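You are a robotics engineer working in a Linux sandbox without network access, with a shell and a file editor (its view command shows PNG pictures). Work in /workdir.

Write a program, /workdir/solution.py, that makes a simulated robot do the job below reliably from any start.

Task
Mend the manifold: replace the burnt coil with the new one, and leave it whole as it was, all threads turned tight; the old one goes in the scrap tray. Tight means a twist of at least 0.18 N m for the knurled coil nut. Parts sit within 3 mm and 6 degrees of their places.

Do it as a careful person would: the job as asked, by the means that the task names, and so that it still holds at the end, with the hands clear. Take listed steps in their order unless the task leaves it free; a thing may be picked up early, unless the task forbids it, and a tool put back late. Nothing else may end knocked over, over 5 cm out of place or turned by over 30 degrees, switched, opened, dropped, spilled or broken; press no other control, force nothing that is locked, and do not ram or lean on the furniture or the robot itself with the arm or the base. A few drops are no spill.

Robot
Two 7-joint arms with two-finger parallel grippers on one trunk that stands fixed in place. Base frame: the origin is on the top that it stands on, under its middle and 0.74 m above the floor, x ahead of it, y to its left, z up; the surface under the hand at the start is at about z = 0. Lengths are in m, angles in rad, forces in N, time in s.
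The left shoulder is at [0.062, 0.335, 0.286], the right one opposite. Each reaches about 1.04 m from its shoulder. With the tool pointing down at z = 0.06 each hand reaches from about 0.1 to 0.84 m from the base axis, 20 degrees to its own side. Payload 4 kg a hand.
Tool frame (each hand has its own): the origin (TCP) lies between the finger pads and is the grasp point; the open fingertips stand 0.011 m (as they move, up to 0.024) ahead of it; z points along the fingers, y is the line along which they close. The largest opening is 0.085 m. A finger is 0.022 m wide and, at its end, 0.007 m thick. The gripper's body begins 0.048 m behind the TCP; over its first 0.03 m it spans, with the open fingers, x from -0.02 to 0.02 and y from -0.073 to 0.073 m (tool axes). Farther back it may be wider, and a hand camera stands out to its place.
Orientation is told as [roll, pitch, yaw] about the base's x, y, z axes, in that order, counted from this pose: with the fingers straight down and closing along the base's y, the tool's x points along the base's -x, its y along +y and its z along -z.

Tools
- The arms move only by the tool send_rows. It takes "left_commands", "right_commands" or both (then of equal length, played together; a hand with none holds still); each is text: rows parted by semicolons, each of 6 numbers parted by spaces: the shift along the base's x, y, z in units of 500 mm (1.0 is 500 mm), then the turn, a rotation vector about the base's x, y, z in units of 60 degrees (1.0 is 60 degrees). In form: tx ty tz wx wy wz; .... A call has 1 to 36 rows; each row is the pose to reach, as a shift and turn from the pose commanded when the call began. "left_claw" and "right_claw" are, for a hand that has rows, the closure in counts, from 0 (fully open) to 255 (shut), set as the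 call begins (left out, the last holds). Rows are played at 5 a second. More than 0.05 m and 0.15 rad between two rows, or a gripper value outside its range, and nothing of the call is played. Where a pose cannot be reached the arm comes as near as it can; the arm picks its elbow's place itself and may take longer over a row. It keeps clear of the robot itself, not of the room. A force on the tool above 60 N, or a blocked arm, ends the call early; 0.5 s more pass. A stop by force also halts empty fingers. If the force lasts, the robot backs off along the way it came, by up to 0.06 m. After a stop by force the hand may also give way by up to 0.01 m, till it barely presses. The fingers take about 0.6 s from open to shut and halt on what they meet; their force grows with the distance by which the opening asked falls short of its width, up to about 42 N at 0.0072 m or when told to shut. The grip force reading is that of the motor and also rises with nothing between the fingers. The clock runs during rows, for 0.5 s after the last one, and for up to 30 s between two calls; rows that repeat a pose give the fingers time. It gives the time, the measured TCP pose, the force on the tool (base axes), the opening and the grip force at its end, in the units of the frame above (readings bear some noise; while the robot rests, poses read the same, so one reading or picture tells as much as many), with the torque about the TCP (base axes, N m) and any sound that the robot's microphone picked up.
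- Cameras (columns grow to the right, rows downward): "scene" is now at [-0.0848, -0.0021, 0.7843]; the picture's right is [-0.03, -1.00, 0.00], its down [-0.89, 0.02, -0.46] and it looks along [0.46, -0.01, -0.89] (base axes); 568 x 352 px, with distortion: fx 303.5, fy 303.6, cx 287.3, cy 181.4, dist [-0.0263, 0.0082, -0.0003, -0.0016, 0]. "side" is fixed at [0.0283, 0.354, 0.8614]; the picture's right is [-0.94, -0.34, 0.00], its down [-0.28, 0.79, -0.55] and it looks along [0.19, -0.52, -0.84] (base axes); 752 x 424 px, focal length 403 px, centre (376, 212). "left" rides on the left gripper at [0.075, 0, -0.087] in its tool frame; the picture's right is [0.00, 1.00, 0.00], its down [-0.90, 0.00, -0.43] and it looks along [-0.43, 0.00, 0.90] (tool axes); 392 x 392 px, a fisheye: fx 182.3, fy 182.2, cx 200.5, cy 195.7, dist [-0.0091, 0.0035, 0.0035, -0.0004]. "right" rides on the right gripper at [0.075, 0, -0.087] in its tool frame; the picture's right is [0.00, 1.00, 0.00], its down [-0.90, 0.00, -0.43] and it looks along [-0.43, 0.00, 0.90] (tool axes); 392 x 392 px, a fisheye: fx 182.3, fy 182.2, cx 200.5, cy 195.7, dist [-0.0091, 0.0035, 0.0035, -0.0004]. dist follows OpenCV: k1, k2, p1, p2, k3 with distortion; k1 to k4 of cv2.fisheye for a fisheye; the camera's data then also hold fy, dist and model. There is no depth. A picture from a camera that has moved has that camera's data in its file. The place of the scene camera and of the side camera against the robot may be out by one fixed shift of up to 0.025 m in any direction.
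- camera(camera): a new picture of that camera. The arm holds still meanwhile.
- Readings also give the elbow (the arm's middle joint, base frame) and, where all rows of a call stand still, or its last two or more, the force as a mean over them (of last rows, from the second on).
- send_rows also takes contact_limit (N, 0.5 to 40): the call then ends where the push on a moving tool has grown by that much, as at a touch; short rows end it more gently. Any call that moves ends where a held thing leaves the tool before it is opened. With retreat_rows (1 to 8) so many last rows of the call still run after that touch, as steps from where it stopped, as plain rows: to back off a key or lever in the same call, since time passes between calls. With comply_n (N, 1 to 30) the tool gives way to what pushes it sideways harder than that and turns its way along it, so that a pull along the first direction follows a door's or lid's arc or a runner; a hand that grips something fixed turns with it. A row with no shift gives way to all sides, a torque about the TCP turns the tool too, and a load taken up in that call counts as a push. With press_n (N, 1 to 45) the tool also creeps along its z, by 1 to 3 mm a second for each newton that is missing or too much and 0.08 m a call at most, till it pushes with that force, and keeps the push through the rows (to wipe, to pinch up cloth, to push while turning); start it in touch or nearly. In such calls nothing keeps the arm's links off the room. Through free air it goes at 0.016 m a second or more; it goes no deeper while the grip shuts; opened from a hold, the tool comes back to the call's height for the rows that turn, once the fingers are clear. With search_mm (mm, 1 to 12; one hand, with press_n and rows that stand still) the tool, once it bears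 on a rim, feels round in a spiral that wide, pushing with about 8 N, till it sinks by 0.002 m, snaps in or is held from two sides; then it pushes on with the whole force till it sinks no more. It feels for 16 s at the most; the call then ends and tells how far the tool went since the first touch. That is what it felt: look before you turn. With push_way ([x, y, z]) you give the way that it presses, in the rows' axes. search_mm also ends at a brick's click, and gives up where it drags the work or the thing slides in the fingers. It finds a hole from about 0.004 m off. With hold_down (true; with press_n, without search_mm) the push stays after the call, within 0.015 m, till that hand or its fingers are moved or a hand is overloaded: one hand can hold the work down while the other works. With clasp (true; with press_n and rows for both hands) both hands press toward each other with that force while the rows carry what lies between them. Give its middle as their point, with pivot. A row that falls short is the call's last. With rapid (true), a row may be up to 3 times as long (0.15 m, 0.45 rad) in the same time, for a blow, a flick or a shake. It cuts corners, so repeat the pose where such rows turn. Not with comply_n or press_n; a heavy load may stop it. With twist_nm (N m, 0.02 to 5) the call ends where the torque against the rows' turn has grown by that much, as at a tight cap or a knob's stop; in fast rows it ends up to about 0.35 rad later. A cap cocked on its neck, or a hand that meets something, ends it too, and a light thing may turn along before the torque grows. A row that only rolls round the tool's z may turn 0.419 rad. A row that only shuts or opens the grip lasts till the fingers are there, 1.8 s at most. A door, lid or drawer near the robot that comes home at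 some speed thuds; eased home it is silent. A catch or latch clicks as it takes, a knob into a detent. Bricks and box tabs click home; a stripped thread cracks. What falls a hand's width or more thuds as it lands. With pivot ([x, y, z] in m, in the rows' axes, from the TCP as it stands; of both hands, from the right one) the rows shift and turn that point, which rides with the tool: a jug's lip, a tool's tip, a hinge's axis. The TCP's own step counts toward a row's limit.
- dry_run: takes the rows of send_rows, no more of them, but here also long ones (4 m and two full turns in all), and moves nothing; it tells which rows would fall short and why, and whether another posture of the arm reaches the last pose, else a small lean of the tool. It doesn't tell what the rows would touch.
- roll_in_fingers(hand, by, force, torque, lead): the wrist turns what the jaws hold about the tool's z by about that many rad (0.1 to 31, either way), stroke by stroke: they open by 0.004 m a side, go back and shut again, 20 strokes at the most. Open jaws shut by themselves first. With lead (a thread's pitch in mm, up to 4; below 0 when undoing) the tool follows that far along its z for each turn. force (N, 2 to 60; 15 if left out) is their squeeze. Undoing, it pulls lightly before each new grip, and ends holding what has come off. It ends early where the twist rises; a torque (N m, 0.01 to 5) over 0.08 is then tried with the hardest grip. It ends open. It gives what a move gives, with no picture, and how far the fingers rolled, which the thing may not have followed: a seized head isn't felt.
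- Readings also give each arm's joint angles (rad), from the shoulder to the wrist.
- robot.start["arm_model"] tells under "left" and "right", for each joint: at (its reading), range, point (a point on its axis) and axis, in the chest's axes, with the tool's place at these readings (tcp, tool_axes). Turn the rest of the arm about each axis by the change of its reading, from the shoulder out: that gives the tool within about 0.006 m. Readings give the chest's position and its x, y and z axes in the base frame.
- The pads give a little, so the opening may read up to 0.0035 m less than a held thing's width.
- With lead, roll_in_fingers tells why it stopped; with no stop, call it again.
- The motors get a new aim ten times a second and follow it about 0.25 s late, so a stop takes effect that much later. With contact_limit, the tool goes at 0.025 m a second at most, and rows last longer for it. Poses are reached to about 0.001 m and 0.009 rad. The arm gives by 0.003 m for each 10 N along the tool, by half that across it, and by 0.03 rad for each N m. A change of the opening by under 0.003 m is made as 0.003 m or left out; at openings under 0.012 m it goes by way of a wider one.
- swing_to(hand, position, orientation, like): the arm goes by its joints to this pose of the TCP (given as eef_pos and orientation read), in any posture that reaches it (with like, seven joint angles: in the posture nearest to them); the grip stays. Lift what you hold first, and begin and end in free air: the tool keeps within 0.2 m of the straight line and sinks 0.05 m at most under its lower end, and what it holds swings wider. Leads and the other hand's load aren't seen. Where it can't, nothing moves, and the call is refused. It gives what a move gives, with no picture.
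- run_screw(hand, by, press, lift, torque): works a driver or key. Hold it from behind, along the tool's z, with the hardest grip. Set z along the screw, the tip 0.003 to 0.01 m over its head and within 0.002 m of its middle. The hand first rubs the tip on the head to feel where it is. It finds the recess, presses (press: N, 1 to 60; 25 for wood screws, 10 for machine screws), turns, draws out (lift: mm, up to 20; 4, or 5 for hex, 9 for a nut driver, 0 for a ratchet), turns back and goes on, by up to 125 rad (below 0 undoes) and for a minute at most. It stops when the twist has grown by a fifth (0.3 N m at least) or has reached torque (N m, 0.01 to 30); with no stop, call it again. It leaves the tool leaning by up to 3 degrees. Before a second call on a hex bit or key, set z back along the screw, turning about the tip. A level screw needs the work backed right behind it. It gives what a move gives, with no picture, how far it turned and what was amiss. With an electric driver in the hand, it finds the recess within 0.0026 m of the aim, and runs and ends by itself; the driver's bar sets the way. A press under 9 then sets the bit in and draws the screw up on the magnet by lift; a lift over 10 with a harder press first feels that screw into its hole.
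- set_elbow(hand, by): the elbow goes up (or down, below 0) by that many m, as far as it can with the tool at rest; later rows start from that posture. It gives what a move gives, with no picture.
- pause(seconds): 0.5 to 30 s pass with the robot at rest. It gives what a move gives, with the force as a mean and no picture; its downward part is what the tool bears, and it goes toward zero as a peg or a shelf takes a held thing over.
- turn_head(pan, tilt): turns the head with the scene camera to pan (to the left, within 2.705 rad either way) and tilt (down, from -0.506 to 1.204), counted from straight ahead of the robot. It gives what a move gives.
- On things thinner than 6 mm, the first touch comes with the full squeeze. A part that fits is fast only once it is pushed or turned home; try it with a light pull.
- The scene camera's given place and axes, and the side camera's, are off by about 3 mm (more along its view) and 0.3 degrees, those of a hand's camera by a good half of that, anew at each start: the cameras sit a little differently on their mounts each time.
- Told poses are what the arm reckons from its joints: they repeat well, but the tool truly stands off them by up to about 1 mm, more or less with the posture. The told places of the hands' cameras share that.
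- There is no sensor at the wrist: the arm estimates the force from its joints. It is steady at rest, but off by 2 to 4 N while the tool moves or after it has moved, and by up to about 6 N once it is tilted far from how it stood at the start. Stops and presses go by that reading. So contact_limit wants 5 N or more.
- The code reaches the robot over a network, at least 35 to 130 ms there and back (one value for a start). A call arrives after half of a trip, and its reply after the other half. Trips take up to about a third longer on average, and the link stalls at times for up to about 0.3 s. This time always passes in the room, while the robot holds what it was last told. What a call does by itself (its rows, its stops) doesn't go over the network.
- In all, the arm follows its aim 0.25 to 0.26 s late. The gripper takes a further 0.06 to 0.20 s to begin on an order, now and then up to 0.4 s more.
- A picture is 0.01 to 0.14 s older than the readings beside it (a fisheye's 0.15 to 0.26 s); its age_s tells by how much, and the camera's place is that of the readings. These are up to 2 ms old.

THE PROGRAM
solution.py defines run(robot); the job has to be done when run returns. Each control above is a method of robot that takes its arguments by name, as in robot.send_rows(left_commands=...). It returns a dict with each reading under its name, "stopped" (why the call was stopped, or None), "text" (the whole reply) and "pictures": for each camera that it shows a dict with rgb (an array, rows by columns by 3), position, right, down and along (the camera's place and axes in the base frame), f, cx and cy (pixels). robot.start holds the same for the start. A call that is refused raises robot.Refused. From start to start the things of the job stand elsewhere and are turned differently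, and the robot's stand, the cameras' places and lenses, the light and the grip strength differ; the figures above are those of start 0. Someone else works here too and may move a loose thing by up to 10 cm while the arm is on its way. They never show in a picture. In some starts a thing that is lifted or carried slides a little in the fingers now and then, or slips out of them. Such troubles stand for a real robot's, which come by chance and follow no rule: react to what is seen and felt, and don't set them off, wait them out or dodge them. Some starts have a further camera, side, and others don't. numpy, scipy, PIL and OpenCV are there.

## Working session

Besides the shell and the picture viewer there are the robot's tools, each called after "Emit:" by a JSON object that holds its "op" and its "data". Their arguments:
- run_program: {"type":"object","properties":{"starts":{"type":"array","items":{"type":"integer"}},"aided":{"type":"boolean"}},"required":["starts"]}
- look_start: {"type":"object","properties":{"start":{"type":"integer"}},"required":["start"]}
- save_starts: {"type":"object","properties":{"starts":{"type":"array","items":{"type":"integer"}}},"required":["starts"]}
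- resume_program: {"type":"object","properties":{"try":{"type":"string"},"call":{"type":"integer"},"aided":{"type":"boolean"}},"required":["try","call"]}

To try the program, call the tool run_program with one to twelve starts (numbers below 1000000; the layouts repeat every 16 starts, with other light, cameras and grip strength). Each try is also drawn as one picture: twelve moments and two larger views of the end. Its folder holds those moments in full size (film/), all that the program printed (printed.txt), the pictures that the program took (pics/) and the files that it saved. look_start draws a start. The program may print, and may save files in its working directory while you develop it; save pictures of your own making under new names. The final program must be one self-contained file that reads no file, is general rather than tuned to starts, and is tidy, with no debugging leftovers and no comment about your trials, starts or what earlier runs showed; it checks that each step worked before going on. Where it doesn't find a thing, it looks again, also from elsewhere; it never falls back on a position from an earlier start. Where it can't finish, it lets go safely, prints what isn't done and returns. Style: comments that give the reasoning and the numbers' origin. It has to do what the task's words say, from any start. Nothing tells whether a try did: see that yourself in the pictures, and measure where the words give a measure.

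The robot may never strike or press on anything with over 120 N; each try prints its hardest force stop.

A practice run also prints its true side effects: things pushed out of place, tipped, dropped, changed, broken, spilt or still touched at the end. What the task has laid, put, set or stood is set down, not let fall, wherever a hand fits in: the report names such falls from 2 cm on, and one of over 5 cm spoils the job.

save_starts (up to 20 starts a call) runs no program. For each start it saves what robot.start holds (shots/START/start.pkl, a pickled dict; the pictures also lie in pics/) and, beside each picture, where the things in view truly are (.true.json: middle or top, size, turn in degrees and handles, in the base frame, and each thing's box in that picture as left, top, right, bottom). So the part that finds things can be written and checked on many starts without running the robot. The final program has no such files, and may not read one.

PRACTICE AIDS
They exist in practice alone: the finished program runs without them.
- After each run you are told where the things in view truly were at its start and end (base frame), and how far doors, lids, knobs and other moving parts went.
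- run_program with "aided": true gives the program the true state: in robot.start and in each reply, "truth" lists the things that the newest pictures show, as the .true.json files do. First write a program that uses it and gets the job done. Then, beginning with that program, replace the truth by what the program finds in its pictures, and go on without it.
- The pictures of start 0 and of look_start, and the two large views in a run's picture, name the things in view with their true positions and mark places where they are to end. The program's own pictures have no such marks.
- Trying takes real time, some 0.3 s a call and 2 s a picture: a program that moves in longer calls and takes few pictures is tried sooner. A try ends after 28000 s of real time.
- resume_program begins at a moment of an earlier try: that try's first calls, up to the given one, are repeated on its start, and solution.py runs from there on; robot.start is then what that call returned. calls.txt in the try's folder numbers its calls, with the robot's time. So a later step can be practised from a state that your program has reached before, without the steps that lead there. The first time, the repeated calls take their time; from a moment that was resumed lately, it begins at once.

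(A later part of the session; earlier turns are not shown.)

```bash
cd /workdir && cut -c1-260 runs/021_start3/out.txt | grep -v '^#[0-9]* t[0-9]*    \(send\|swing\|set_e\)' | head -120
```

```text
#0 t0 survey
#11 t29 sightings -> manifold <[168.   42.3   2.1] yaw -74.0 tilt 0.0>1413 0.50 <[168.   42.5   1.3] yaw 105.2 tilt 0.0>955 0.32 cpu 1.0
#11 t29 sightings -> scrap tray <[ 199.1 -174.2    3.9] yaw -120.6 tilt 0.0>1424 0.66 <[ 199.3 -161.7   -1.3] yaw -121.1 tilt 0.0>1083 0.51 cpu 1.4
#11 t29 sightings -> new coil <[153.8 301.5  20. ] yaw 95.2 tilt 0.0>207 0.44 <[399.4 -24.1  15.8] yaw 69.1 tilt 90.0>106 0.23 <[314.  520.9  17.6] yaw 91.9 tilt 90.0>102 0.53 cpu 23.7
#11 t29 locate manifold 4 [0. 0. 0. 0. 0. 0.]
#11 t29 look_round right [0.156 0.083 0.097] 4
#26 t97 recognise -> manifold shots<6 <[170.5  42.2   0. ] yaw -74.3 tilt 0.0> s 6454 0.50 ERR [-0.5 -0.8  0. ] true yaw -74 tilt 0 cpu 1.3
#26 t97 survey -> worker right trim [-0.1  0.1  0.7] [ 0.44 -0.14 -0.06] cpu 29.3
#26 t97 locate elbow
#26 t97 locate manifold
#26 t97 look_round right [0.159 0.082 0.095] 2
#32 t107 recognise -> manifold shots<8 <[170.4  41.7   0. ] yaw -74.3 tilt 0.0> s 3944 0.59 ERR [-0.6 -1.3  0. ] true yaw -74 tilt 0 cpu 0.7
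#32 t107 recognise -> elbow shots<8 <[158.7  82.7 103.4] yaw -73.5 tilt 0.0> s 317 0.66 ERR [-0.5 -0.3  0.4] true yaw -74 tilt 0 cpu 6.5
#32 t107 shift elbow right
#32 t107 pick right elbow grip<[ 0.  0. 17.] yaw 90.0 tilt 180.0>16
#36 t119 confirm elbow [-0.8  0.5  0.1] s 135 0.55
#39 t124 put right <[296.  126.    9.9] yaw -73.5 tilt 0.0>
#44 t133 locate nut
#44 t133 locate manifold
#44 t133 look_round right [0.159 0.082 0.095] 2
#51 t144 recognise -> manifold shots<11 <[170.4  41.9   0. ] yaw -74.2 tilt 0.0> s 4091 0.61 ERR [-0.6 -1.1  0. ] true yaw -74 tilt 0 cpu 0.7
#51 t144 recognise -> nut shots<11 <[158.5  82.9  83.2] yaw -77.9 tilt 0.0> s 394 0.83 ERR [-1.5 -0.1 -0.8] true yaw -74 tilt 0 cpu 6.8
#51 t144 shift nut right
#51 t144 pick right nut grip<[ 0.   0.  20.1] yaw -135.0 tilt 180.0>26
#55 t156 confirm nut [-0.7  0.8  1.5] s 238 0.81
#56 t159 unscrew right
#89 t263 put right <[300.   54.    6.1] yaw -63.2 tilt 0.0>
#94 t272 locate burnt coil
#94 t272 locate manifold
#94 t272 look_round right [0.159 0.082 0.095] 2
#101 t283 recognise -> manifold shots<14 <[170.4  41.6   0. ] yaw -73.9 tilt 0.0> s 3858 0.57 ERR [-0.6 -1.4  0. ] true yaw -74 tilt 0 cpu 0.8
#101 t283 recognise -> burnt coil shots<14 <[158.3  82.5  59.1] yaw -74.2 tilt 0.0> s 563 0.44 ERR [-0.6 -1.1 -0.9] true yaw -74 tilt 0 cpu 14.3
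#101 t283 shift burnt coil left [9]
#101 t283    dry right hand would fall short: row 13, 14 (row 13: joint 4 at its end (1 is at the shoulder); short by 0.012 m and 0.0 rad; no clear posture reaches the
#101 t283    dry right hand would fall short: row 11, 12 (row 11: joint 4 at its end (1 is at the shoulder); short by 0.02 m and 0.0 rad; no clear posture reaches the 
#101 t283    dry right hand would fall short: row 16, 17 (row 16: joint 4 at its end (1 is at the shoulder); short by 0.012 m and 0.0 rad; no clear posture reaches the
#101 t283    dry right hand would fall short: row 10, 11, 12, 13 (row 10: joint 4 at its end (1 is at the shoulder); short by 0.007 m and 0.017 rad; no clear posture r
#101 t283    dry right hand would fall short: row 19, 20 (row 19: joint 4, 7 at its end (1 is at the shoulder); short by 0.012 m and 0.0 rad; no clear posture reaches 
#101 t283    dry right hand would fall short: row 11, 12 (row 11: joint 4 at its end (1 is at the shoulder); short by 0.02 m and 0.0 rad; no clear posture reaches the 
#101 t283    dry right hand would fall short: row 13, 14, 15, 16 (row 13: joint 4 at its end (1 is at the shoulder); short by 0.008 m and 0.035 rad; no clear posture r
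#101 t283    dry right hand would fall short: row 23, 24 (row 23: joint 4, 7 at its end (1 is at the shoulder); short by 0.013 m and 0.0 rad; no clear posture reaches 
#101 t283    dry right hand would fall short: row 13, 14 (row 13: joint 4 at its end (1 is at the shoulder); short by 0.02 m and 0.0 rad; no clear posture reaches the 
#101 t283    dry right hand would fall short: row 14 (row 14: joint 4 at its end (1 is at the shoulder); short by 0.023 m and 0.0 rad; no clear posture reaches the las
#101 t283    dry right hand would fall short: row 17, 18, 19, 20 (row 17: joint 4 at its end (1 is at the shoulder); short by 0.006 m and 0.035 rad; no clear posture r
#101 t283    dry right hand would fall short: row 16, 17 (row 16: joint 4 at its end (1 is at the shoulder); short by 0.02 m and 0.0 rad; no clear posture reaches the 
#101 t283    dry right hand would fall short: row 27, 28 (row 27: joint 4, 7 at its end (1 is at the shoulder); short by 0.022 m and 0.0 rad; no clear posture reaches 
#101 t283    dry right hand would fall short: row 17 (row 17: joint 4 at its end (1 is at the shoulder); short by 0.023 m and 0.0 rad; no clear posture reaches the las
#101 t283    dry right hand would fall short: row 23, 24 (row 23: joint 4, 7 at its end (1 is at the shoulder); short by 0.02 m and 0.0 rad; no clear posture reaches t
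#101 t283    dry right hand would fall short: row 11, 13, 14 (row 11: joint 4 at its end (1 is at the shoulder); short by 0.003 m and 0.017 rad; no clear posture reach
#101 t283 pick right burnt coil grip<[-0.  -0.  18.9] yaw 90.0 tilt 180.0>33
#105 t305 confirm burnt coil [-0.8  0.8  1. ] s 312 0.42
#108 t313 put right <[ 211.8 -152.6   25.4] yaw -74.2 tilt 0.0>
#111 t317 confirm scrap tray [-2.   1.5 -0.7] s 1805 0.58
#115 t325 locate burnt coil
#115 t325 look_round left [ 0.212 -0.153  0.025] 2
#125 t353 recognise -> burnt coil shots<18 <[ 212.2 -151.6   26.2] yaw -73.8 tilt 0.0> s 611 0.32 ERR [-0.7  0.9  4.2] true yaw -74 tilt 0 cpu 14.7
#125 t353 recognise -> scrap tray shots<18 <[ 193.8 -172.2    0. ] yaw -120.8 tilt 0.0> s 4955 0.51 ERR [-0.2 -0.2  0. ] true yaw -121 tilt 0 cpu 0.5
#125 t353 locate manifold
#125 t353 look_round right [0.159 0.082 0.095] 2
#135 t399 recognise -> manifold shots<20 <[170.5  41.7   0. ] yaw -74.0 tilt 0.0> s 5075 0.67 ERR [-0.5 -1.3  0. ] true yaw -74 tilt 0 cpu 0.7
#135 t399 locate new coil
#135 t399 look_round right [0.154 0.301 0.02 ] 2
#135 t399    dry right hand would fall short: row 6, 7 (row 6: the arm would meet the robot's body; short by 0.029 m and 0.0 rad; no clear posture reaches the last pos
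#135 t399    dry right hand would fall short: row 8, 9 (row 8: the arm would meet the robot's body; short by 0.029 m and 0.07 rad; no clear posture reaches the last po
#135 t399    dry right hand would fall short: row 8, 9 (row 8: the arm would meet the robot's body; short by 0.032 m and 0.07 rad; no clear posture reaches the last po
#135 t399    dry right hand would fall short: row 10, 11, 12 (row 10: the arm would meet the robot's body; short by 0.013 m and 0.052 rad; no clear posture reaches the
#138 t403    dry right hand would fall short: row 11, 12, 13, 14, 15, 16, 17, 18, 19, 20, 21, 22 (row 11: the arm would meet the robot's body; short by 0.001 m and 0.0
#138 t403    dry right hand would fall short: row 5, 6, 7, 8, 9, 10, 11, 12, 13, 14 (row 5: the arm would meet the robot's body; short by 0.005 m and 0.087 rad; no cle
#138 t403    dry right hand would fall short: row 12, 13, 14, 15, 16, 17, 18, 19, 20, 21, 22, 23, 24, 25, 26, 27 (row 12: the arm would meet the robot's body; short by
#138 t403    dry right hand would fall short: row 11, 12, 13, 14, 15, 16, 17, 18 (row 11: the arm would meet the robot's body; short by 0.003 m and 0.122 rad; no clear
#138 t403    dry right hand would fall short: row 7, 8, 9, 10, 11, 12, 13, 14, 15, 16, 17, 18 (row 7: the arm would meet the robot's body; short by 0.005 m and 0.105 r
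#138 t403    dry right hand would fall short: row 13, 14, 15, 16, 17, 18, 19, 20, 21, 22, 23, 24, 25, 26, 27, 28, 29, 30, 31 (row 13: the arm would meet the robot's bo
#138 t403    dry right hand would fall short: row 5, 6, 7, 8, 9, 10, 11, 12, 13, 14 (row 5: the arm would meet the robot's body; short by 0.006 m and 0.087 rad; no cle
#138 t403    dry right hand would fall short: row 10, 11, 12, 13, 14, 15, 16, 17, 18, 19, 20, 21, 22, 23 (row 10: the arm would meet the robot's body; short by 0.004 m
#138 t403    dry right hand would fall short: row 13, 14, 15, 16, 17, 18, 19, 20, 21, 22 (row 13: the arm would meet the robot's body; short by 0.004 m and 0.14 rad; n
#138 t403    dry right hand would fall short: row 13, 14, 15, 16, 17, 18, 19, 20, 21, 22, 23, 24, 25, 26, 27, 28, 29, 30, 31, 32, 33, 34, 35 (row 13: the arm would mee
#138 t403    dry right hand would fall short: row 6, 7, 8, 9, 10, 11, 12, 13, 14, 15, 16, 17, 18 (row 6: the arm would meet the robot's body; short by 0.004 m and 0.07
#138 t403    dry right hand would fall short: row 10, 11, 12, 13, 14, 15, 16, 17, 18, 19, 20, 21, 22, 23, 24, 25, 26, 27 (row 10: the arm would meet the robot's body; 
#138 t403    dry right hand would fall short: row 13, 14, 15, 16, 17, 18, 19, 20, 21, 22, 23, 24, 25, 26, 27 (row 13: the arm would meet the robot's body; short by 0.0
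#138 t403    dry right hand would fall short: row 12, 13, 14, 15, 16, 17, 18, 19, 20, 21, 22, 23, 24, 25, 26, 27 (row 12: the arm would meet the robot's body; short by
#138 t403    dry right hand would fall short: row 13, 14, 15, 16, 17, 18 (row 13: the arm would meet the robot's body; short by 0.005 m and 0.157 rad; no clear posture
#138 t403    dry right hand would fall short: row 8, 9, 10, 11, 12, 13, 14, 15, 16, 17, 18 (row 8: the arm would meet the robot's body; short by 0.004 m and 0.07 rad; 
#138 t403    dry right hand would fall short: row 8, 9, 10, 11, 12, 13, 14, 15, 16, 17, 18, 19, 20, 21, 22, 23 (row 8: the arm would meet the robot's body; short by 0.
#138 t403    dry right hand would fall short: row 9, 10, 11, 12, 13, 14, 15, 16, 17, 18, 19, 20, 21, 22, 23 (row 9: the arm would meet the robot's body; short by 0.003
#138 t403    dry right hand would fall short: row 11, 12, 13, 14, 15, 16, 17, 18, 19, 20, 21, 22, 23, 24, 25, 26, 27, 28, 29, 30, 31 (row 11: the arm would meet the ro
#138 t403    dry right hand would fall short: row 2, 3, 4, 5, 6, 7 (row 2: the arm would meet the robot's body; short by 0.017 m and 0.052 rad; no clear posture reache
#138 t403    dry right hand would fall short: row 13, 14, 15, 16, 17, 18, 19, 20, 21, 22, 23, 24, 25, 26, 27, 28, 29, 30, 31 (row 13: the arm would meet the robot's bo
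#138 t403    dry right hand would fall short: row 13, 14, 15, 16, 17, 18, 19, 20, 21, 22, 23, 24, 25, 26, 27, 28, 29, 30, 31 (row 13: the arm would meet the robot's bo
#138 t403    dry right hand would fall short: row 11, 12, 13, 14, 15, 16, 17, 18, 19, 20, 21, 22, 23, 24, 25, 26, 27 (row 11: the arm would meet the robot's body; shor
#138 t403    dry right hand would fall short: row 10, 11, 12, 13, 14, 15, 16, 17, 18, 19, 20, 21, 22, 23, 24, 25, 26, 27 (row 10: the arm would meet the robot's body; 
#138 t403    dry right hand would fall short: row 11, 12, 13, 14, 15, 16, 17, 18, 19, 20, 21, 22, 23, 24, 25, 26, 27, 28, 29, 30, 31, 32, 33, 34, 35 (row 11: the arm w
#138 t403    dry right hand would fall short: row 13, 14, 15, 16, 17, 18, 19, 20, 21, 22, 23, 24, 25, 26, 27, 28, 29, 30, 31, 32, 33, 34, 35 (row 13: the arm would mee
#138 t403    dry right hand would fall short: row 4, 5, 6, 7, 8, 9, 10, 11, 12, 13, 14 (row 4: the arm would meet the robot's body; short by 0.012 m and 0.122 rad; no 
#141 t414 recognise -> new coil shots<22 <[158.2 296.5  27.2] yaw 94.7 tilt 0.0> s 1194 0.63 ERR [-0.8 -1.3  1.2] true yaw 95 tilt 0 cpu 14.0
#141 t414 mount new coil
#141 t414    dry right hand would fall short: row 2, 3, 4, 5, 6, 7, 8, 9, 10, 11, 12, 13, 14, 15, 16, 17, 18, 19, 20, 21, 22, 23 (row 2: the arm would meet the other a
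#141 t414    dry right hand would fall short: row 1, 2, 3, 4, 5, 6, 7, 8, 9 (row 1: the arm would meet the other arm; short by 0.01 m and 0.087 rad; no clear posture r
#141 t414    dry right hand would fall short: row 1, 2, 3, 4, 5, 6, 7, 8, 9, 10, 11, 12, 13 (row 1: the arm would meet the other arm; short by 0.022 m and 0.07 rad; an
#141 t414    dry right hand would fall short: row 7, 8, 9, 10, 11, 12, 13, 14, 15, 16, 17, 18, 19, 20, 21, 22, 23, 24 (row 7: the arm would meet the robot's body; shor
#141 t414 shift new coil right
#141 t414    dry right hand would fall short: row 1, 2, 3, 4, 5, 6, 7, 8, 9 (row 1: the arm would meet the other arm; short by 0.01 m and 0.087 rad; no clear posture r
#141 t414    dry right hand would fall short: row 7, 8, 9, 10, 11, 12, 13, 14, 15, 16, 17, 18, 19, 20, 21, 22, 23, 24 (row 7: the arm would meet the robot's body; shor
#141 t414    dry right hand would fall short: row 1, 2, 3, 4, 5, 6, 7, 8, 9, 10, 11 (row 1: the arm would meet the other arm; short by 0.003 m and 0.052 rad; no clear 
#141 t414    dry right hand would fall short: row 1, 2, 3, 4, 5, 6, 7, 8, 9 (row 1: the arm would meet the other arm; short by 0.012 m and 0.105 rad; no clear posture 
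#141 t414    dry right hand would fall short: row 2, 3, 4, 5, 6, 7, 8, 9 (row 2: the arm would meet the robot's body; short by 0.006 m and 0.07 rad; no clear posture r
#141 t414    dry right hand would fall short: row 1, 2, 3, 4, 5, 6, 7, 8, 9, 10, 11, 12 (row 1: the arm would meet the other arm; short by 0.005 m and 0.052 rad; no cl
#141 t414    dry right hand would fall short: row 5, 6, 7, 8, 9, 10, 11, 12 (row 5: the arm would meet the robot's body; short by 0.005 m and 0.07 rad; no clear postur
#141 t414 pick right new coil grip<[ 0.  -4.9 18.3] yaw -90.0 tilt 165.0>33
#145 t437 confirm new coil [-0.6  0.4 -0.4] s 494 0.48
#148 t443 put right <[324.  198.   17.5] yaw -85.3 tilt 0.0>
#153 t456 locate new coil
#153 t456 look_round right [0.324 0.198 0.018] 2
#160 t466 recognise -> new coil shots<25 <[322.5 198.   17.5] yaw -85.1 tilt 0.0> s 1147 0.62 ERR [-1.5 -0.1 -0.5] true yaw -85 tilt 0 cpu 14.8
#160 t466 mount new coil
#160 t466 pick right new coil grip<[ 0.   0.  18.9] yaw 90.0 tilt 180.0>33
#164 t486 confirm new coil [-0.2 -0.1  1.6] s 400 0.43
#168 t492 in_hand -> <[-0.5  0.1 17.1] yaw 89.8 tilt 180.0> planned <[-0.5 -0.  18.2] yaw 90.0 tilt 180.0> cpu 0.0
#172 t497 confirm manifold [-0.2  0.2  0.6] s 2816 0.69
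#172 t497 in_hand -> <[-0.4  0.4 17. ] yaw 90.0 tilt 180.0> planned <[-0.5 -0.  18.2] yaw 90.0 tilt 180.0> cpu 0.0
#176 t510 locate new coil
```

View /workdir/runs/021_start3/film.png

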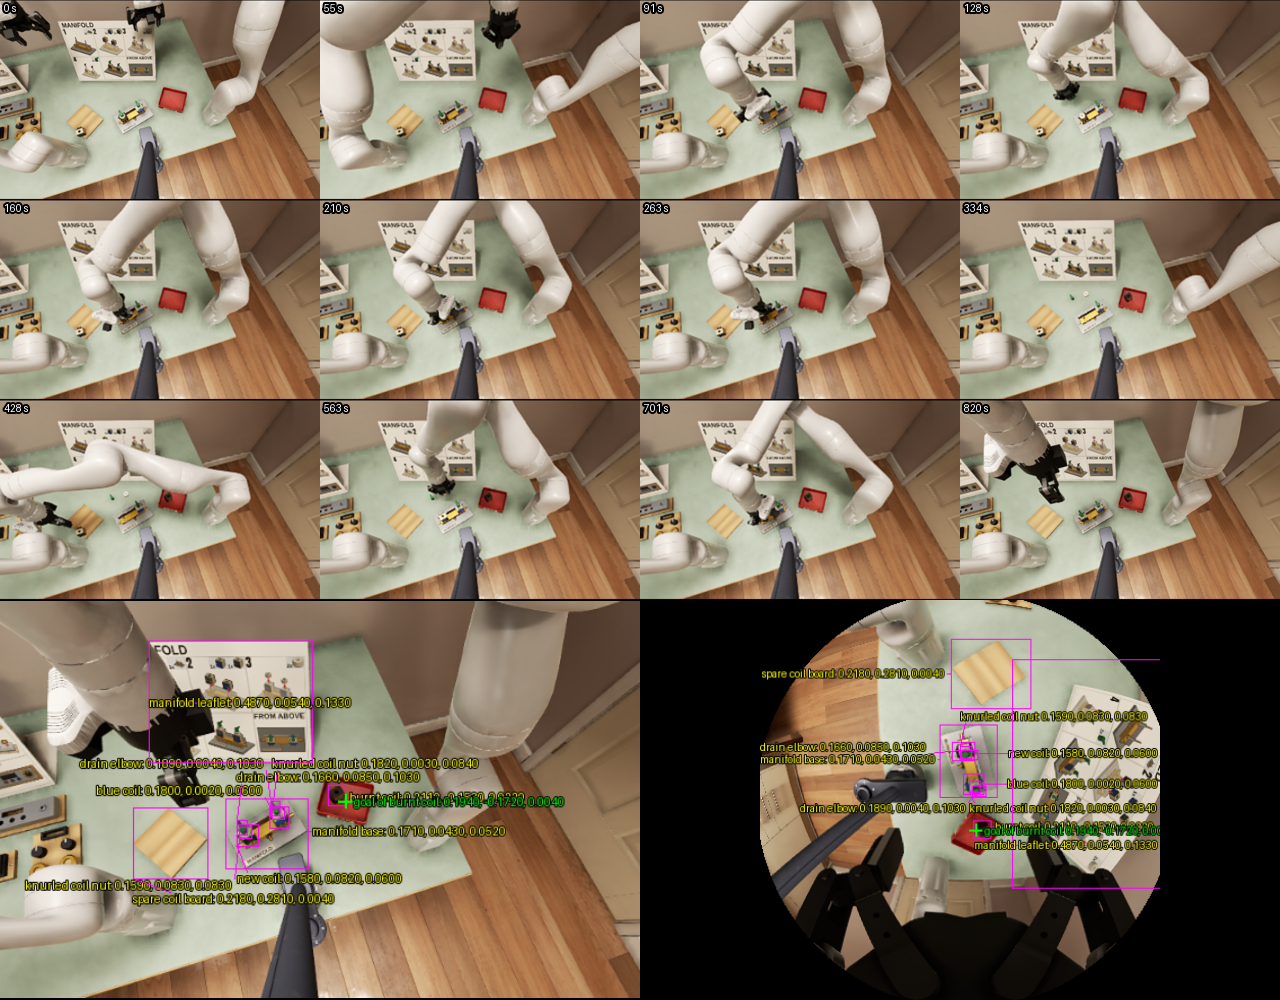

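```bash
cd /workdir && ls -l --time-style=full-iso runs/021_start*/ | cut -c30-; tail -n1 runs/021_start*/out.txt; cat > dev/o.sh <<'EOF'
#!/bin/sh
# usage: o.sh run from to  -> traced lines without moves and dry runs
awk -v a=${2:-0} -v b=${3:-99999} '{n=substr($1,2)+0; if(substr($1,1,1)!="#"||(n>=a&&n<=b))print}' runs/$1/out.txt | grep -v '^#[0-9]* t[0-9]*    \(send\|swing\|set_e\|dry\)' | grep -v 'look_round\|locate manifold$' | sed 's/  */ /g; s/ tilt 0.0>/>/g' | cut -c1-${4:-170}
EOF
cat > dev/m.sh <<'EOF'
#!/bin/sh
# usage: m.sh run from to  -> all lines but dry runs
awk -v a=${2:-0} -v b=${3:-99999} '{n=substr($1,2)+0; if(substr($1,1,1)!="#"||(n>=a&&n<=b))print}' runs/$1/out.txt | grep -v '^#[0-9]* t[0-9]*    dry' | sed 's/  */ /g; s/ tilt 0.0>/>/g; s/, /,/g' | cut -c1-${4:-200}
EOF
chmod +x dev/*.sh; dev/o.sh 021_start3 176
```

```text
48215 1970-01-01 00:00:00.000000000 +0000 calls.txt
 4096 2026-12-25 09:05:45.646945208 +0000 film
88113 1970-01-01 00:00:00.000000000 +0000 film.png
56001 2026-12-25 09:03:25.802939309 +0000 log.pkl
43010 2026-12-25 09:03:25.749665554 +0000 out.txt
20480 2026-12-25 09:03:04.904227524 +0000 pics
 4787 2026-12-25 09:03:25.744535231 +0000 printed.txt
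42738 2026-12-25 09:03:25.782939308 +0000 shots.pkl
70076 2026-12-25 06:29:31.915131256 +0000 solution.py



9309 1970-01-01 00:00:00.000000000 +0000 calls.txt
4096 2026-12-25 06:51:43.410606000 +0000 film
6927 1970-01-01 00:00:00.000000000 +0000 film.png
1111 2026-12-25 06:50:51.254603800 +0000 log.pkl
0046 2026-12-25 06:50:51.241779641 +0000 out.txt
4096 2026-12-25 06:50:33.914845678 +0000 pics
 156 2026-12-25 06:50:51.236426927 +0000 printed.txt
1334 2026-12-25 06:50:51.250603800 +0000 shots.pkl
0076 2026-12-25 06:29:31.218741198 +0000 solution.py



9060 1970-01-01 00:00:00.000000000 +0000 calls.txt
4096 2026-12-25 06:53:01.526609294 +0000 film
9943 1970-01-01 00:00:00.000000000 +0000 film.png
2994 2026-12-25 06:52:13.818607282 +0000 log.pkl
3748 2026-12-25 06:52:13.809692118 +0000 out.txt
4096 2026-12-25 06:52:00.388729229 +0000 pics
 132 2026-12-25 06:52:13.805047985 +0000 printed.txt
4864 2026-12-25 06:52:13.814607282 +0000 shots.pkl
0076 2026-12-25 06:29:32.248497924 +0000 solution.py
==> runs/021_start10/out.txt <==
#1050 t4456 END dry runs 1210 pictures 256 cpu 1897

==> runs/021_start2/out.txt <==
#360 t822 END dry runs 99 pictures 62 cpu 250

==> runs/021_start3/out.txt <==
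#308 t820 END dry runs 139 pictures 49 cpu 160
#176 t510 locate new coil
#183 t520 recognise -> manifold shots<30 <[170.3 41.7 0. ] yaw -74.2> s 4120 0.60 ERR [-0.7 -1.3 -0. ] true yaw -74 tilt 0 cpu 0.7
#183 t520 recognise -> new coil shots<30 <[158.9 82.3 59.8] yaw -73.6> s 699 0.54 ERR [-1. -0.2 -0.2] true yaw -74 tilt 0 cpu 13.5
#183 t520 locate nut
#189 t544 recognise -> nut shots<32 <[299.7 53.3 6.1] yaw -46.1> s 440 0.67 ERR [-1.3 -0.7 -0.9] true yaw -145 tilt 0 cpu 7.6
#189 t544 mount nut
#189 t544 pick right nut grip<[-0. -0. 20.1] yaw 45.0 tilt 180.0>26
#193 t556 confirm nut [-1.1 0.2 -0.5] s 226 0.64
#197 t561 in_hand -> <[-2.2 0.7 20.8] yaw 42.8 tilt 180.0> planned <[-0.1 -0. 20.2] yaw 45.0 tilt 180.0> cpu 0.0
#201 t571 confirm manifold [0.5 0. 0.6] s 2151 0.53
#201 t571 in_hand -> <[ 0.1 0.1 19.2] yaw 52.9 tilt 180.0> planned <[-0.1 -0. 20.2] yaw 45.0 tilt 180.0> cpu 0.0
#201 t571 PRINT Setback: the nut has slid in the fingers
#201 t571 recover
#202 t572 put right <[300. 54. 6.1] yaw 120.6>
#207 t581 locate nut
#214 t592 recognise -> nut shots<37 <[298.3 54.1 6.1] yaw 119.8> s 454 0.70 ERR [-0.7 0.1 -0.9] true yaw 22 tilt 0 cpu 5.8
#214 t592 mount nut
#214 t592 pick right nut grip<[-0. -0. 20.1] yaw -45.0 tilt 180.0>26
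#218 t602 confirm nut [ 0.3 -0.3 1. ] s 239 0.67
#222 t608 in_hand -> <[-1. -0.4 19. ] yaw -43.5 tilt 180.0> planned <[ 0. -0. 20.2] yaw -45.0 tilt 180.0> cpu 0.0
#226 t615 confirm manifold [ 0.7 -0.3 0. ] s 2112 0.52
#226 t615 in_hand -> <[ 0. -0.2 19.3] yaw -44.8 tilt 180.0> planned <[ 0. -0. 20.2] yaw -45.0 tilt 180.0> cpu 0.0
#228 t620 tighten right
#267 t740 PRINT The nut is home after 6.1 turns and bears 0.43 N m.
#269 t742 locate nut
#277 t755 recognise -> manifold shots<42 <[170.1 41.5 0. ] yaw -73.9> s 4301 0.65 ERR [-0.9 -1.5 -0. ] true yaw -74 tilt 0 cpu 0.6
#277 t755 recognise -> nut shots<42 <[158.1 82.8 83.9] yaw -76.5> s 374 0.71 ERR [-0.9 -0.2 0.9] true yaw 122 tilt 0 cpu 4.7
#277 t755 locate elbow
#283 t770 recognise -> elbow shots<44 <[295.8 126.4 9.9] yaw -73.4> s 248 0.55 ERR [-0.5 -0.6 -0.1] true yaw -74 tilt 0 cpu 5.5
#283 t770 mount elbow
#283 t770 pick right elbow grip<[-0. 0. 17.] yaw -90.0 tilt 180.0>16
#287 t782 confirm elbow [ 0.8 0.1 -0.3] s 136 0.56
#291 t788 in_hand -> <[-1.5 -0.1 17.4] yaw -89.8 tilt 180.0> planned <[-0.3 -0. 16.5] yaw -90.0 tilt 180.0> cpu 0.0
#295 t792 confirm manifold [ 0.8 -0. 0.3] s 2160 0.54
#295 t792 in_hand -> <[-2.2 -0.1 17.7] yaw -89.7 tilt 180.0> planned <[-0.3 -0. 16.5] yaw -90.0 tilt 180.0> cpu 0.0
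#299 t799 locate elbow
#307 t811 recognise -> manifold shots<49 <[170.4 41.6 0. ] yaw -74.0> s 3534 0.54 ERR [-0.6 -1.4 -0. ] true yaw -74 tilt 0 cpu 0.6
#307 t811 recognise -> elbow shots<49 <[158.7 82.7 103. ] yaw -74.4> s 288 0.62 ERR [-0.6 -0.4 0. ] true yaw -75 tilt 0 cpu 5.6
#308 t820 PRINT The manifold is mended.
#308 t820 END dry runs 139 pictures 49 cpu 160
```

```bash
cd /workdir && dev/o.sh 021_start2 0 200 | head -70; echo ......; dev/o.sh 021_start10 0 160
```

```text
#0 t0 survey
#11 t27 sightings -> manifold <[ 238.8 -310.3 -0.9] yaw -72.4>1043 0.40 <[ 238.9 -309. -0.4] yaw 106.5>732 0.26 cpu 2.3
#11 t27 sightings -> scrap tray <[ 110.5 -575. -1.9] yaw 116.4>605 0.59 <[ 110.1 -574.6 -1.9] yaw -63.5>605 0.59 <[ 110.1 -574.6 -1.9] yaw 116.5>605 0.59 cpu 9.0
#11 t27 sightings -> new coil <[ 146.4 -107.3 20.4] yaw 140.9>179 0.34 <[284. 278.2 14.1] yaw 91.3 tilt 90.0>157 0.39 <[321.8 143.5 16.5] yaw 153.8 tilt 90.0>141 0.30 cpu
#11 t27 locate manifold 4 [0. 0. 0. 0. 0. 0.]
#24 t76 recognise -> manifold shots<6 <[ 237.6 -313.2 0. ] yaw -70.1> s 6731 0.55 ERR [ 1.6 -2.2 0. ] true yaw -70 tilt 0 cpu 1.2
#24 t76 survey -> worker left trim [ 0.6 2.6 -0.8] [ 0.34 0.19 -0.05] cpu 39.8
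#24 t76 locate elbow
#30 t86 recognise -> manifold shots<8 <[ 237.2 -311.6 0. ] yaw -70.1> s 3702 0.57 ERR [ 1.2 -0.6 0. ] true yaw -70 tilt 0 cpu 0.7
#30 t86 recognise -> elbow shots<8 <[ 222.6 -271.2 102.7] yaw -69.9> s 231 0.50 ERR [ 1.2 0.3 -0.3] true yaw -70 tilt 0 cpu 6.2
#30 t86 shift elbow left
#30 t86 pick left elbow grip<[ 0. 0. 17.] yaw 90.0 tilt 180.0>16
#34 t99 confirm elbow [-0.2 0.4 0.5] s 131 0.53
#37 t105 put left <[ 332. -166. 9.9] yaw -69.9>
#42 t114 locate nut
#49 t124 recognise -> manifold shots<11 <[ 237.1 -311.8 0. ] yaw -70.1> s 4523 0.66 ERR [ 1.1 -0.8 0. ] true yaw -70 tilt 0 cpu 0.8
#49 t124 recognise -> nut shots<11 <[ 222.6 -271.6 83.2] yaw -77.3> s 189 0.36 ERR [ 0.6 -0.6 -0.8] true yaw -70 tilt 0 cpu 6.4
#49 t124 shift nut left
#49 t124 pick left nut grip<[-0. 0. 20.1] yaw -45.0 tilt 180.0>26
#53 t136 confirm nut [-0.9 1.3 0.3] s 40 0.13
#53 t136 PRINT Setback: the nut isn't where it was
#53 t136 recover
#55 t138 locate nut
#62 t148 recognise -> manifold shots<14 <[ 237.1 -311.8 0. ] yaw -70.1> s 4537 0.66 ERR [ 1.1 -0.8 0. ] true yaw -70 tilt 0 cpu 0.7
#62 t148 recognise -> nut shots<14 <[ 222.4 -271.3 83.5] yaw -69.1> s 198 0.38 ERR [ 0.4 -0.3 -0.5] true yaw -70 tilt 0 cpu 7.0
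#62 t148 shift nut left
#62 t148 pick left nut grip<[ 0. 0. 20.1] yaw 90.0 tilt 180.0>26
#66 t160 confirm nut [-0.2 0.7 -0.2] s 184 0.59
#67 t162 unscrew left
#103 t274 put left <[324. -94. 6.1] yaw -80.1>
#108 t283 locate burnt coil
#116 t295 recognise -> manifold shots<17 <[ 237.2 -311.6 0. ] yaw -70.2> s 4534 0.65 ERR [ 1.2 -0.6 -0. ] true yaw -70 tilt 0 cpu 0.7
#116 t295 recognise -> burnt coil shots<17 <[ 222.3 -271.8 59.4] yaw -71.7> s 420 0.34 ERR [ 0.4 -0.5 -0.6] true yaw -70 tilt 0 cpu 14.6
#116 t295 shift burnt coil right [9]
#116 t295 pick left burnt coil grip<[ 0. 0. 18.9] yaw -90.0 tilt 180.0>33
#120 t316 confirm burnt coil [ 0. 1. -0.9] s 257 0.29
#123 t323 put left <[ 400. -102. 17.5] yaw -71.7>
#128 t333 locate burnt coil
#135 t342 recognise -> burnt coil shots<20 <[ 399.4 -102.7 17.5] yaw -71.3> s 688 0.38 ERR [ 0.5 -0.3 -0.5] true yaw -72 tilt 0 cpu 16.8
#135 t342 shift burnt coil right [9]
#135 t342 pick left burnt coil grip<[-0. 0. 18.9] yaw 90.0 tilt 180.0>33
#139 t365 confirm burnt coil [-0.1 -0.3 1. ] s 388 0.43
#143 t370 in_hand -> <[ 1.8 0.9 14.2] yaw 90.7 tilt 180.0> planned <[ 0. 0. 19.1] yaw 90.0 tilt 180.0> cpu 0.0
#144 t371 put left <[ 400. -102. 17.5] yaw -71.3>
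#149 t380 locate burnt coil
#156 t389 recognise -> burnt coil shots<24 <[ 400.3 -101.9 17.5] yaw -70.5> s 718 0.40 ERR [ 0.4 -0.6 -0.5] true yaw -71 tilt 0 cpu 15.7
#156 t389 shift burnt coil right [9]
#156 t389 pick left burnt coil grip<[ 0. 0. 18.9] yaw -90.0 tilt 180.0>33
#160 t411 confirm burnt coil [-0. 0.3 0.4] s 362 0.36
#164 t416 in_hand -> <[-0.5 0.3 17.1] yaw -89.9 tilt 180.0> planned <[-0.2 0. 18.7] yaw -90.0 tilt 180.0> cpu 0.0
#165 t418 put left <[ 400. -102. 17.5] yaw -70.5>
#170 t425 locate burnt coil
#177 t435 recognise -> burnt coil shots<28 <[ 400.2 -102.8 17.5] yaw -70.4> s 699 0.39 ERR [ 0.3 -0.5 -0.5] true yaw -71 tilt 0 cpu 14.5
#177 t435 shift burnt coil right [9]
#177 t435 pick left burnt coil grip<[ 0. 0. 18.9] yaw 90.0 tilt 180.0>33
#181 t455 confirm burnt coil [ 0.2 -0.3 0.6] s 398 0.44
#185 t461 in_hand -> <[ 1.3 1. 15. ] yaw 91.1 tilt 180.0> planned <[ 0.2 -0. 18.6] yaw 90.0 tilt 180.0> cpu 0.0
#186 t462 put left <[ 400. -102. 17.5] yaw -70.4>
#191 t470 locate burnt coil
#198 t480 recognise -> burnt coil shots<32 <[ 400. -102. 17.5] yaw -70.0> s 724 0.40 ERR [ 0.1 -0.7 -0.5] true yaw -70 tilt 0 cpu 15.0
#198 t480 shift burnt coil right [9]
#198 t480 pick left burnt coil grip<[ 0. 0. 18.9] yaw -90.0 tilt 180.0>33
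......
#0 t0 survey
#11 t28 sightings -> manifold <[199.1 -51.4 1.8] yaw -105.7>1541 0.49 <[199.9 -51. 3.1] yaw 74.1>1081 0.34 cpu 1.5
#11 t28 sightings -> scrap tray <[ 192.3 -284.3 1.7] yaw 88.8>1476 0.74 <[ 192.4 -283.2 1.6] yaw 88.6>1465 0.74 <[ 191.3 -292.2 -1.9] yaw -91.4>1253 0.64 cpu 2.2
#11 t28 sightings -> new coil <[ 93.4 179.9 20.9] yaw -63.0 tilt 90.0>209 0.48 <[286.5 436.5 16.6] yaw 175.1 tilt 90.0>144 0.35 <[235. 411.9 17.9] yaw 164.9 tilt 90.0>137
#11 t28 locate manifold 4 [0. 0. 0. 0. 0. 0.]
#24 t77 recognise -> manifold shots<6 <[199.7 -51.1 0. ] yaw -107.2> s 7950 0.62 ERR [-0.3 -0.1 -0. ] true yaw -107 tilt 0 cpu 1.2
#24 t77 survey -> worker left trim [-0.6 0.6 -0.2] [0.4 0.18 0.06] cpu 33.6
#24 t77 locate elbow
#30 t87 recognise -> manifold shots<8 <[199.5 -52.2 0. ] yaw -107.1> s 4469 0.65 ERR [-0.5 -1.2 -0. ] true yaw -107 tilt 0 cpu 0.6
#30 t87 recognise -> elbow shots<8 <[212.3 -10.8 102.9] yaw -106.7> s 253 0.53 ERR [ 0. 0.2 -0.1] true yaw -107 tilt 0 cpu 6.8
#30 t87 shift elbow left
#30 t87 pick left elbow grip<[ 0. -0. 17.] yaw 90.0 tilt 180.0>16
#34 t100 confirm elbow [0.7 1.5 0.4] s 139 0.56
#37 t106 put left <[288. 90. 9.9] yaw -106.7>
#42 t114 locate nut
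#49 t125 recognise -> manifold shots<11 <[199.5 -52.3 0. ] yaw -107.1> s 4872 0.72 ERR [-0.5 -1.3 -0. ] true yaw -107 tilt 0 cpu 0.8
#49 t125 recognise -> nut shots<11 <[212. -10.3 82.6] yaw -107.2> s 272 0.62 ERR [-1. 0.7 -1.4] true yaw -107 tilt 0 cpu 6.3
#49 t125 shift nut left
#49 t125 pick left nut grip<[-0. 0. 20.1] yaw -45.0 tilt 180.0>26
#53 t137 confirm nut [0. 2.1 0.4] s 164 0.60
#54 t139 unscrew left
#87 t241 put left <[304. 214. 6.1] yaw 63.3>
#92 t250 locate burnt coil
#99 t262 recognise -> manifold shots<14 <[199.8 -51.9 0. ] yaw -107.3> s 4376 0.65 ERR [-0.2 -0.9 -0. ] true yaw -107 tilt 0 cpu 0.8
#99 t262 recognise -> burnt coil shots<14 <[212.3 -10.9 59. ] yaw -107.3> s 530 0.42 ERR [-0.7 -0.3 -1. ] true yaw -107 tilt 0 cpu 15.3
#99 t262 shift burnt coil left [9]
#99 t262 pick left burnt coil grip<[-0. 0. 18.9] yaw 90.0 tilt 180.0>33
#103 t285 confirm burnt coil [-0.1 1.4 1.1] s 308 0.40
#106 t293 put left <[ 192.3 -284.3 23.2] yaw -107.3>
#109 t297 confirm scrap tray [ 0.3 -0.6 -1.8] s 2184 0.52
#113 t305 locate burnt coil
#120 t318 recognise -> burnt coil shots<18 None cpu 15.0
#120 t318 PRINT The burnt coil isn't at [ 0.19 -0.28].
#126 t341 sightings -> burnt coil <[ 186.8 -327.6 17.6] yaw -0.2>47 0.23 <[ 92.7 181.3 18.2] yaw 43.6>42 0.34 <[-85.9 466.2 17.4] yaw -64.5 tilt 90.0>35 0.23 cpu 11.7
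#132 t365 recognise -> burnt coil shots<22 None cpu 14.6
#132 t365 PRINT The burnt coil isn't at [ 0.19 -0.33].
#141 t412 recognise -> burnt coil shots<24 None cpu 11.0
#141 t412 PRINT The burnt coil isn't at [0.09 0.18].
#151 t466 recognise -> burnt coil shots<26 None cpu 13.1
#151 t466 PRINT The burnt coil isn't at [-0.09 0.47].
#159 t501 sightings -> burnt coil <[ 190.8 -295.4 16.1] yaw -108.8 tilt 90.0>112 0.28 <[282.8 420.5 17.3] yaw -0.4>58 0.27 <[235.3 415. 17.5] yaw -143.3 tilt 90.0>55 0.22
```

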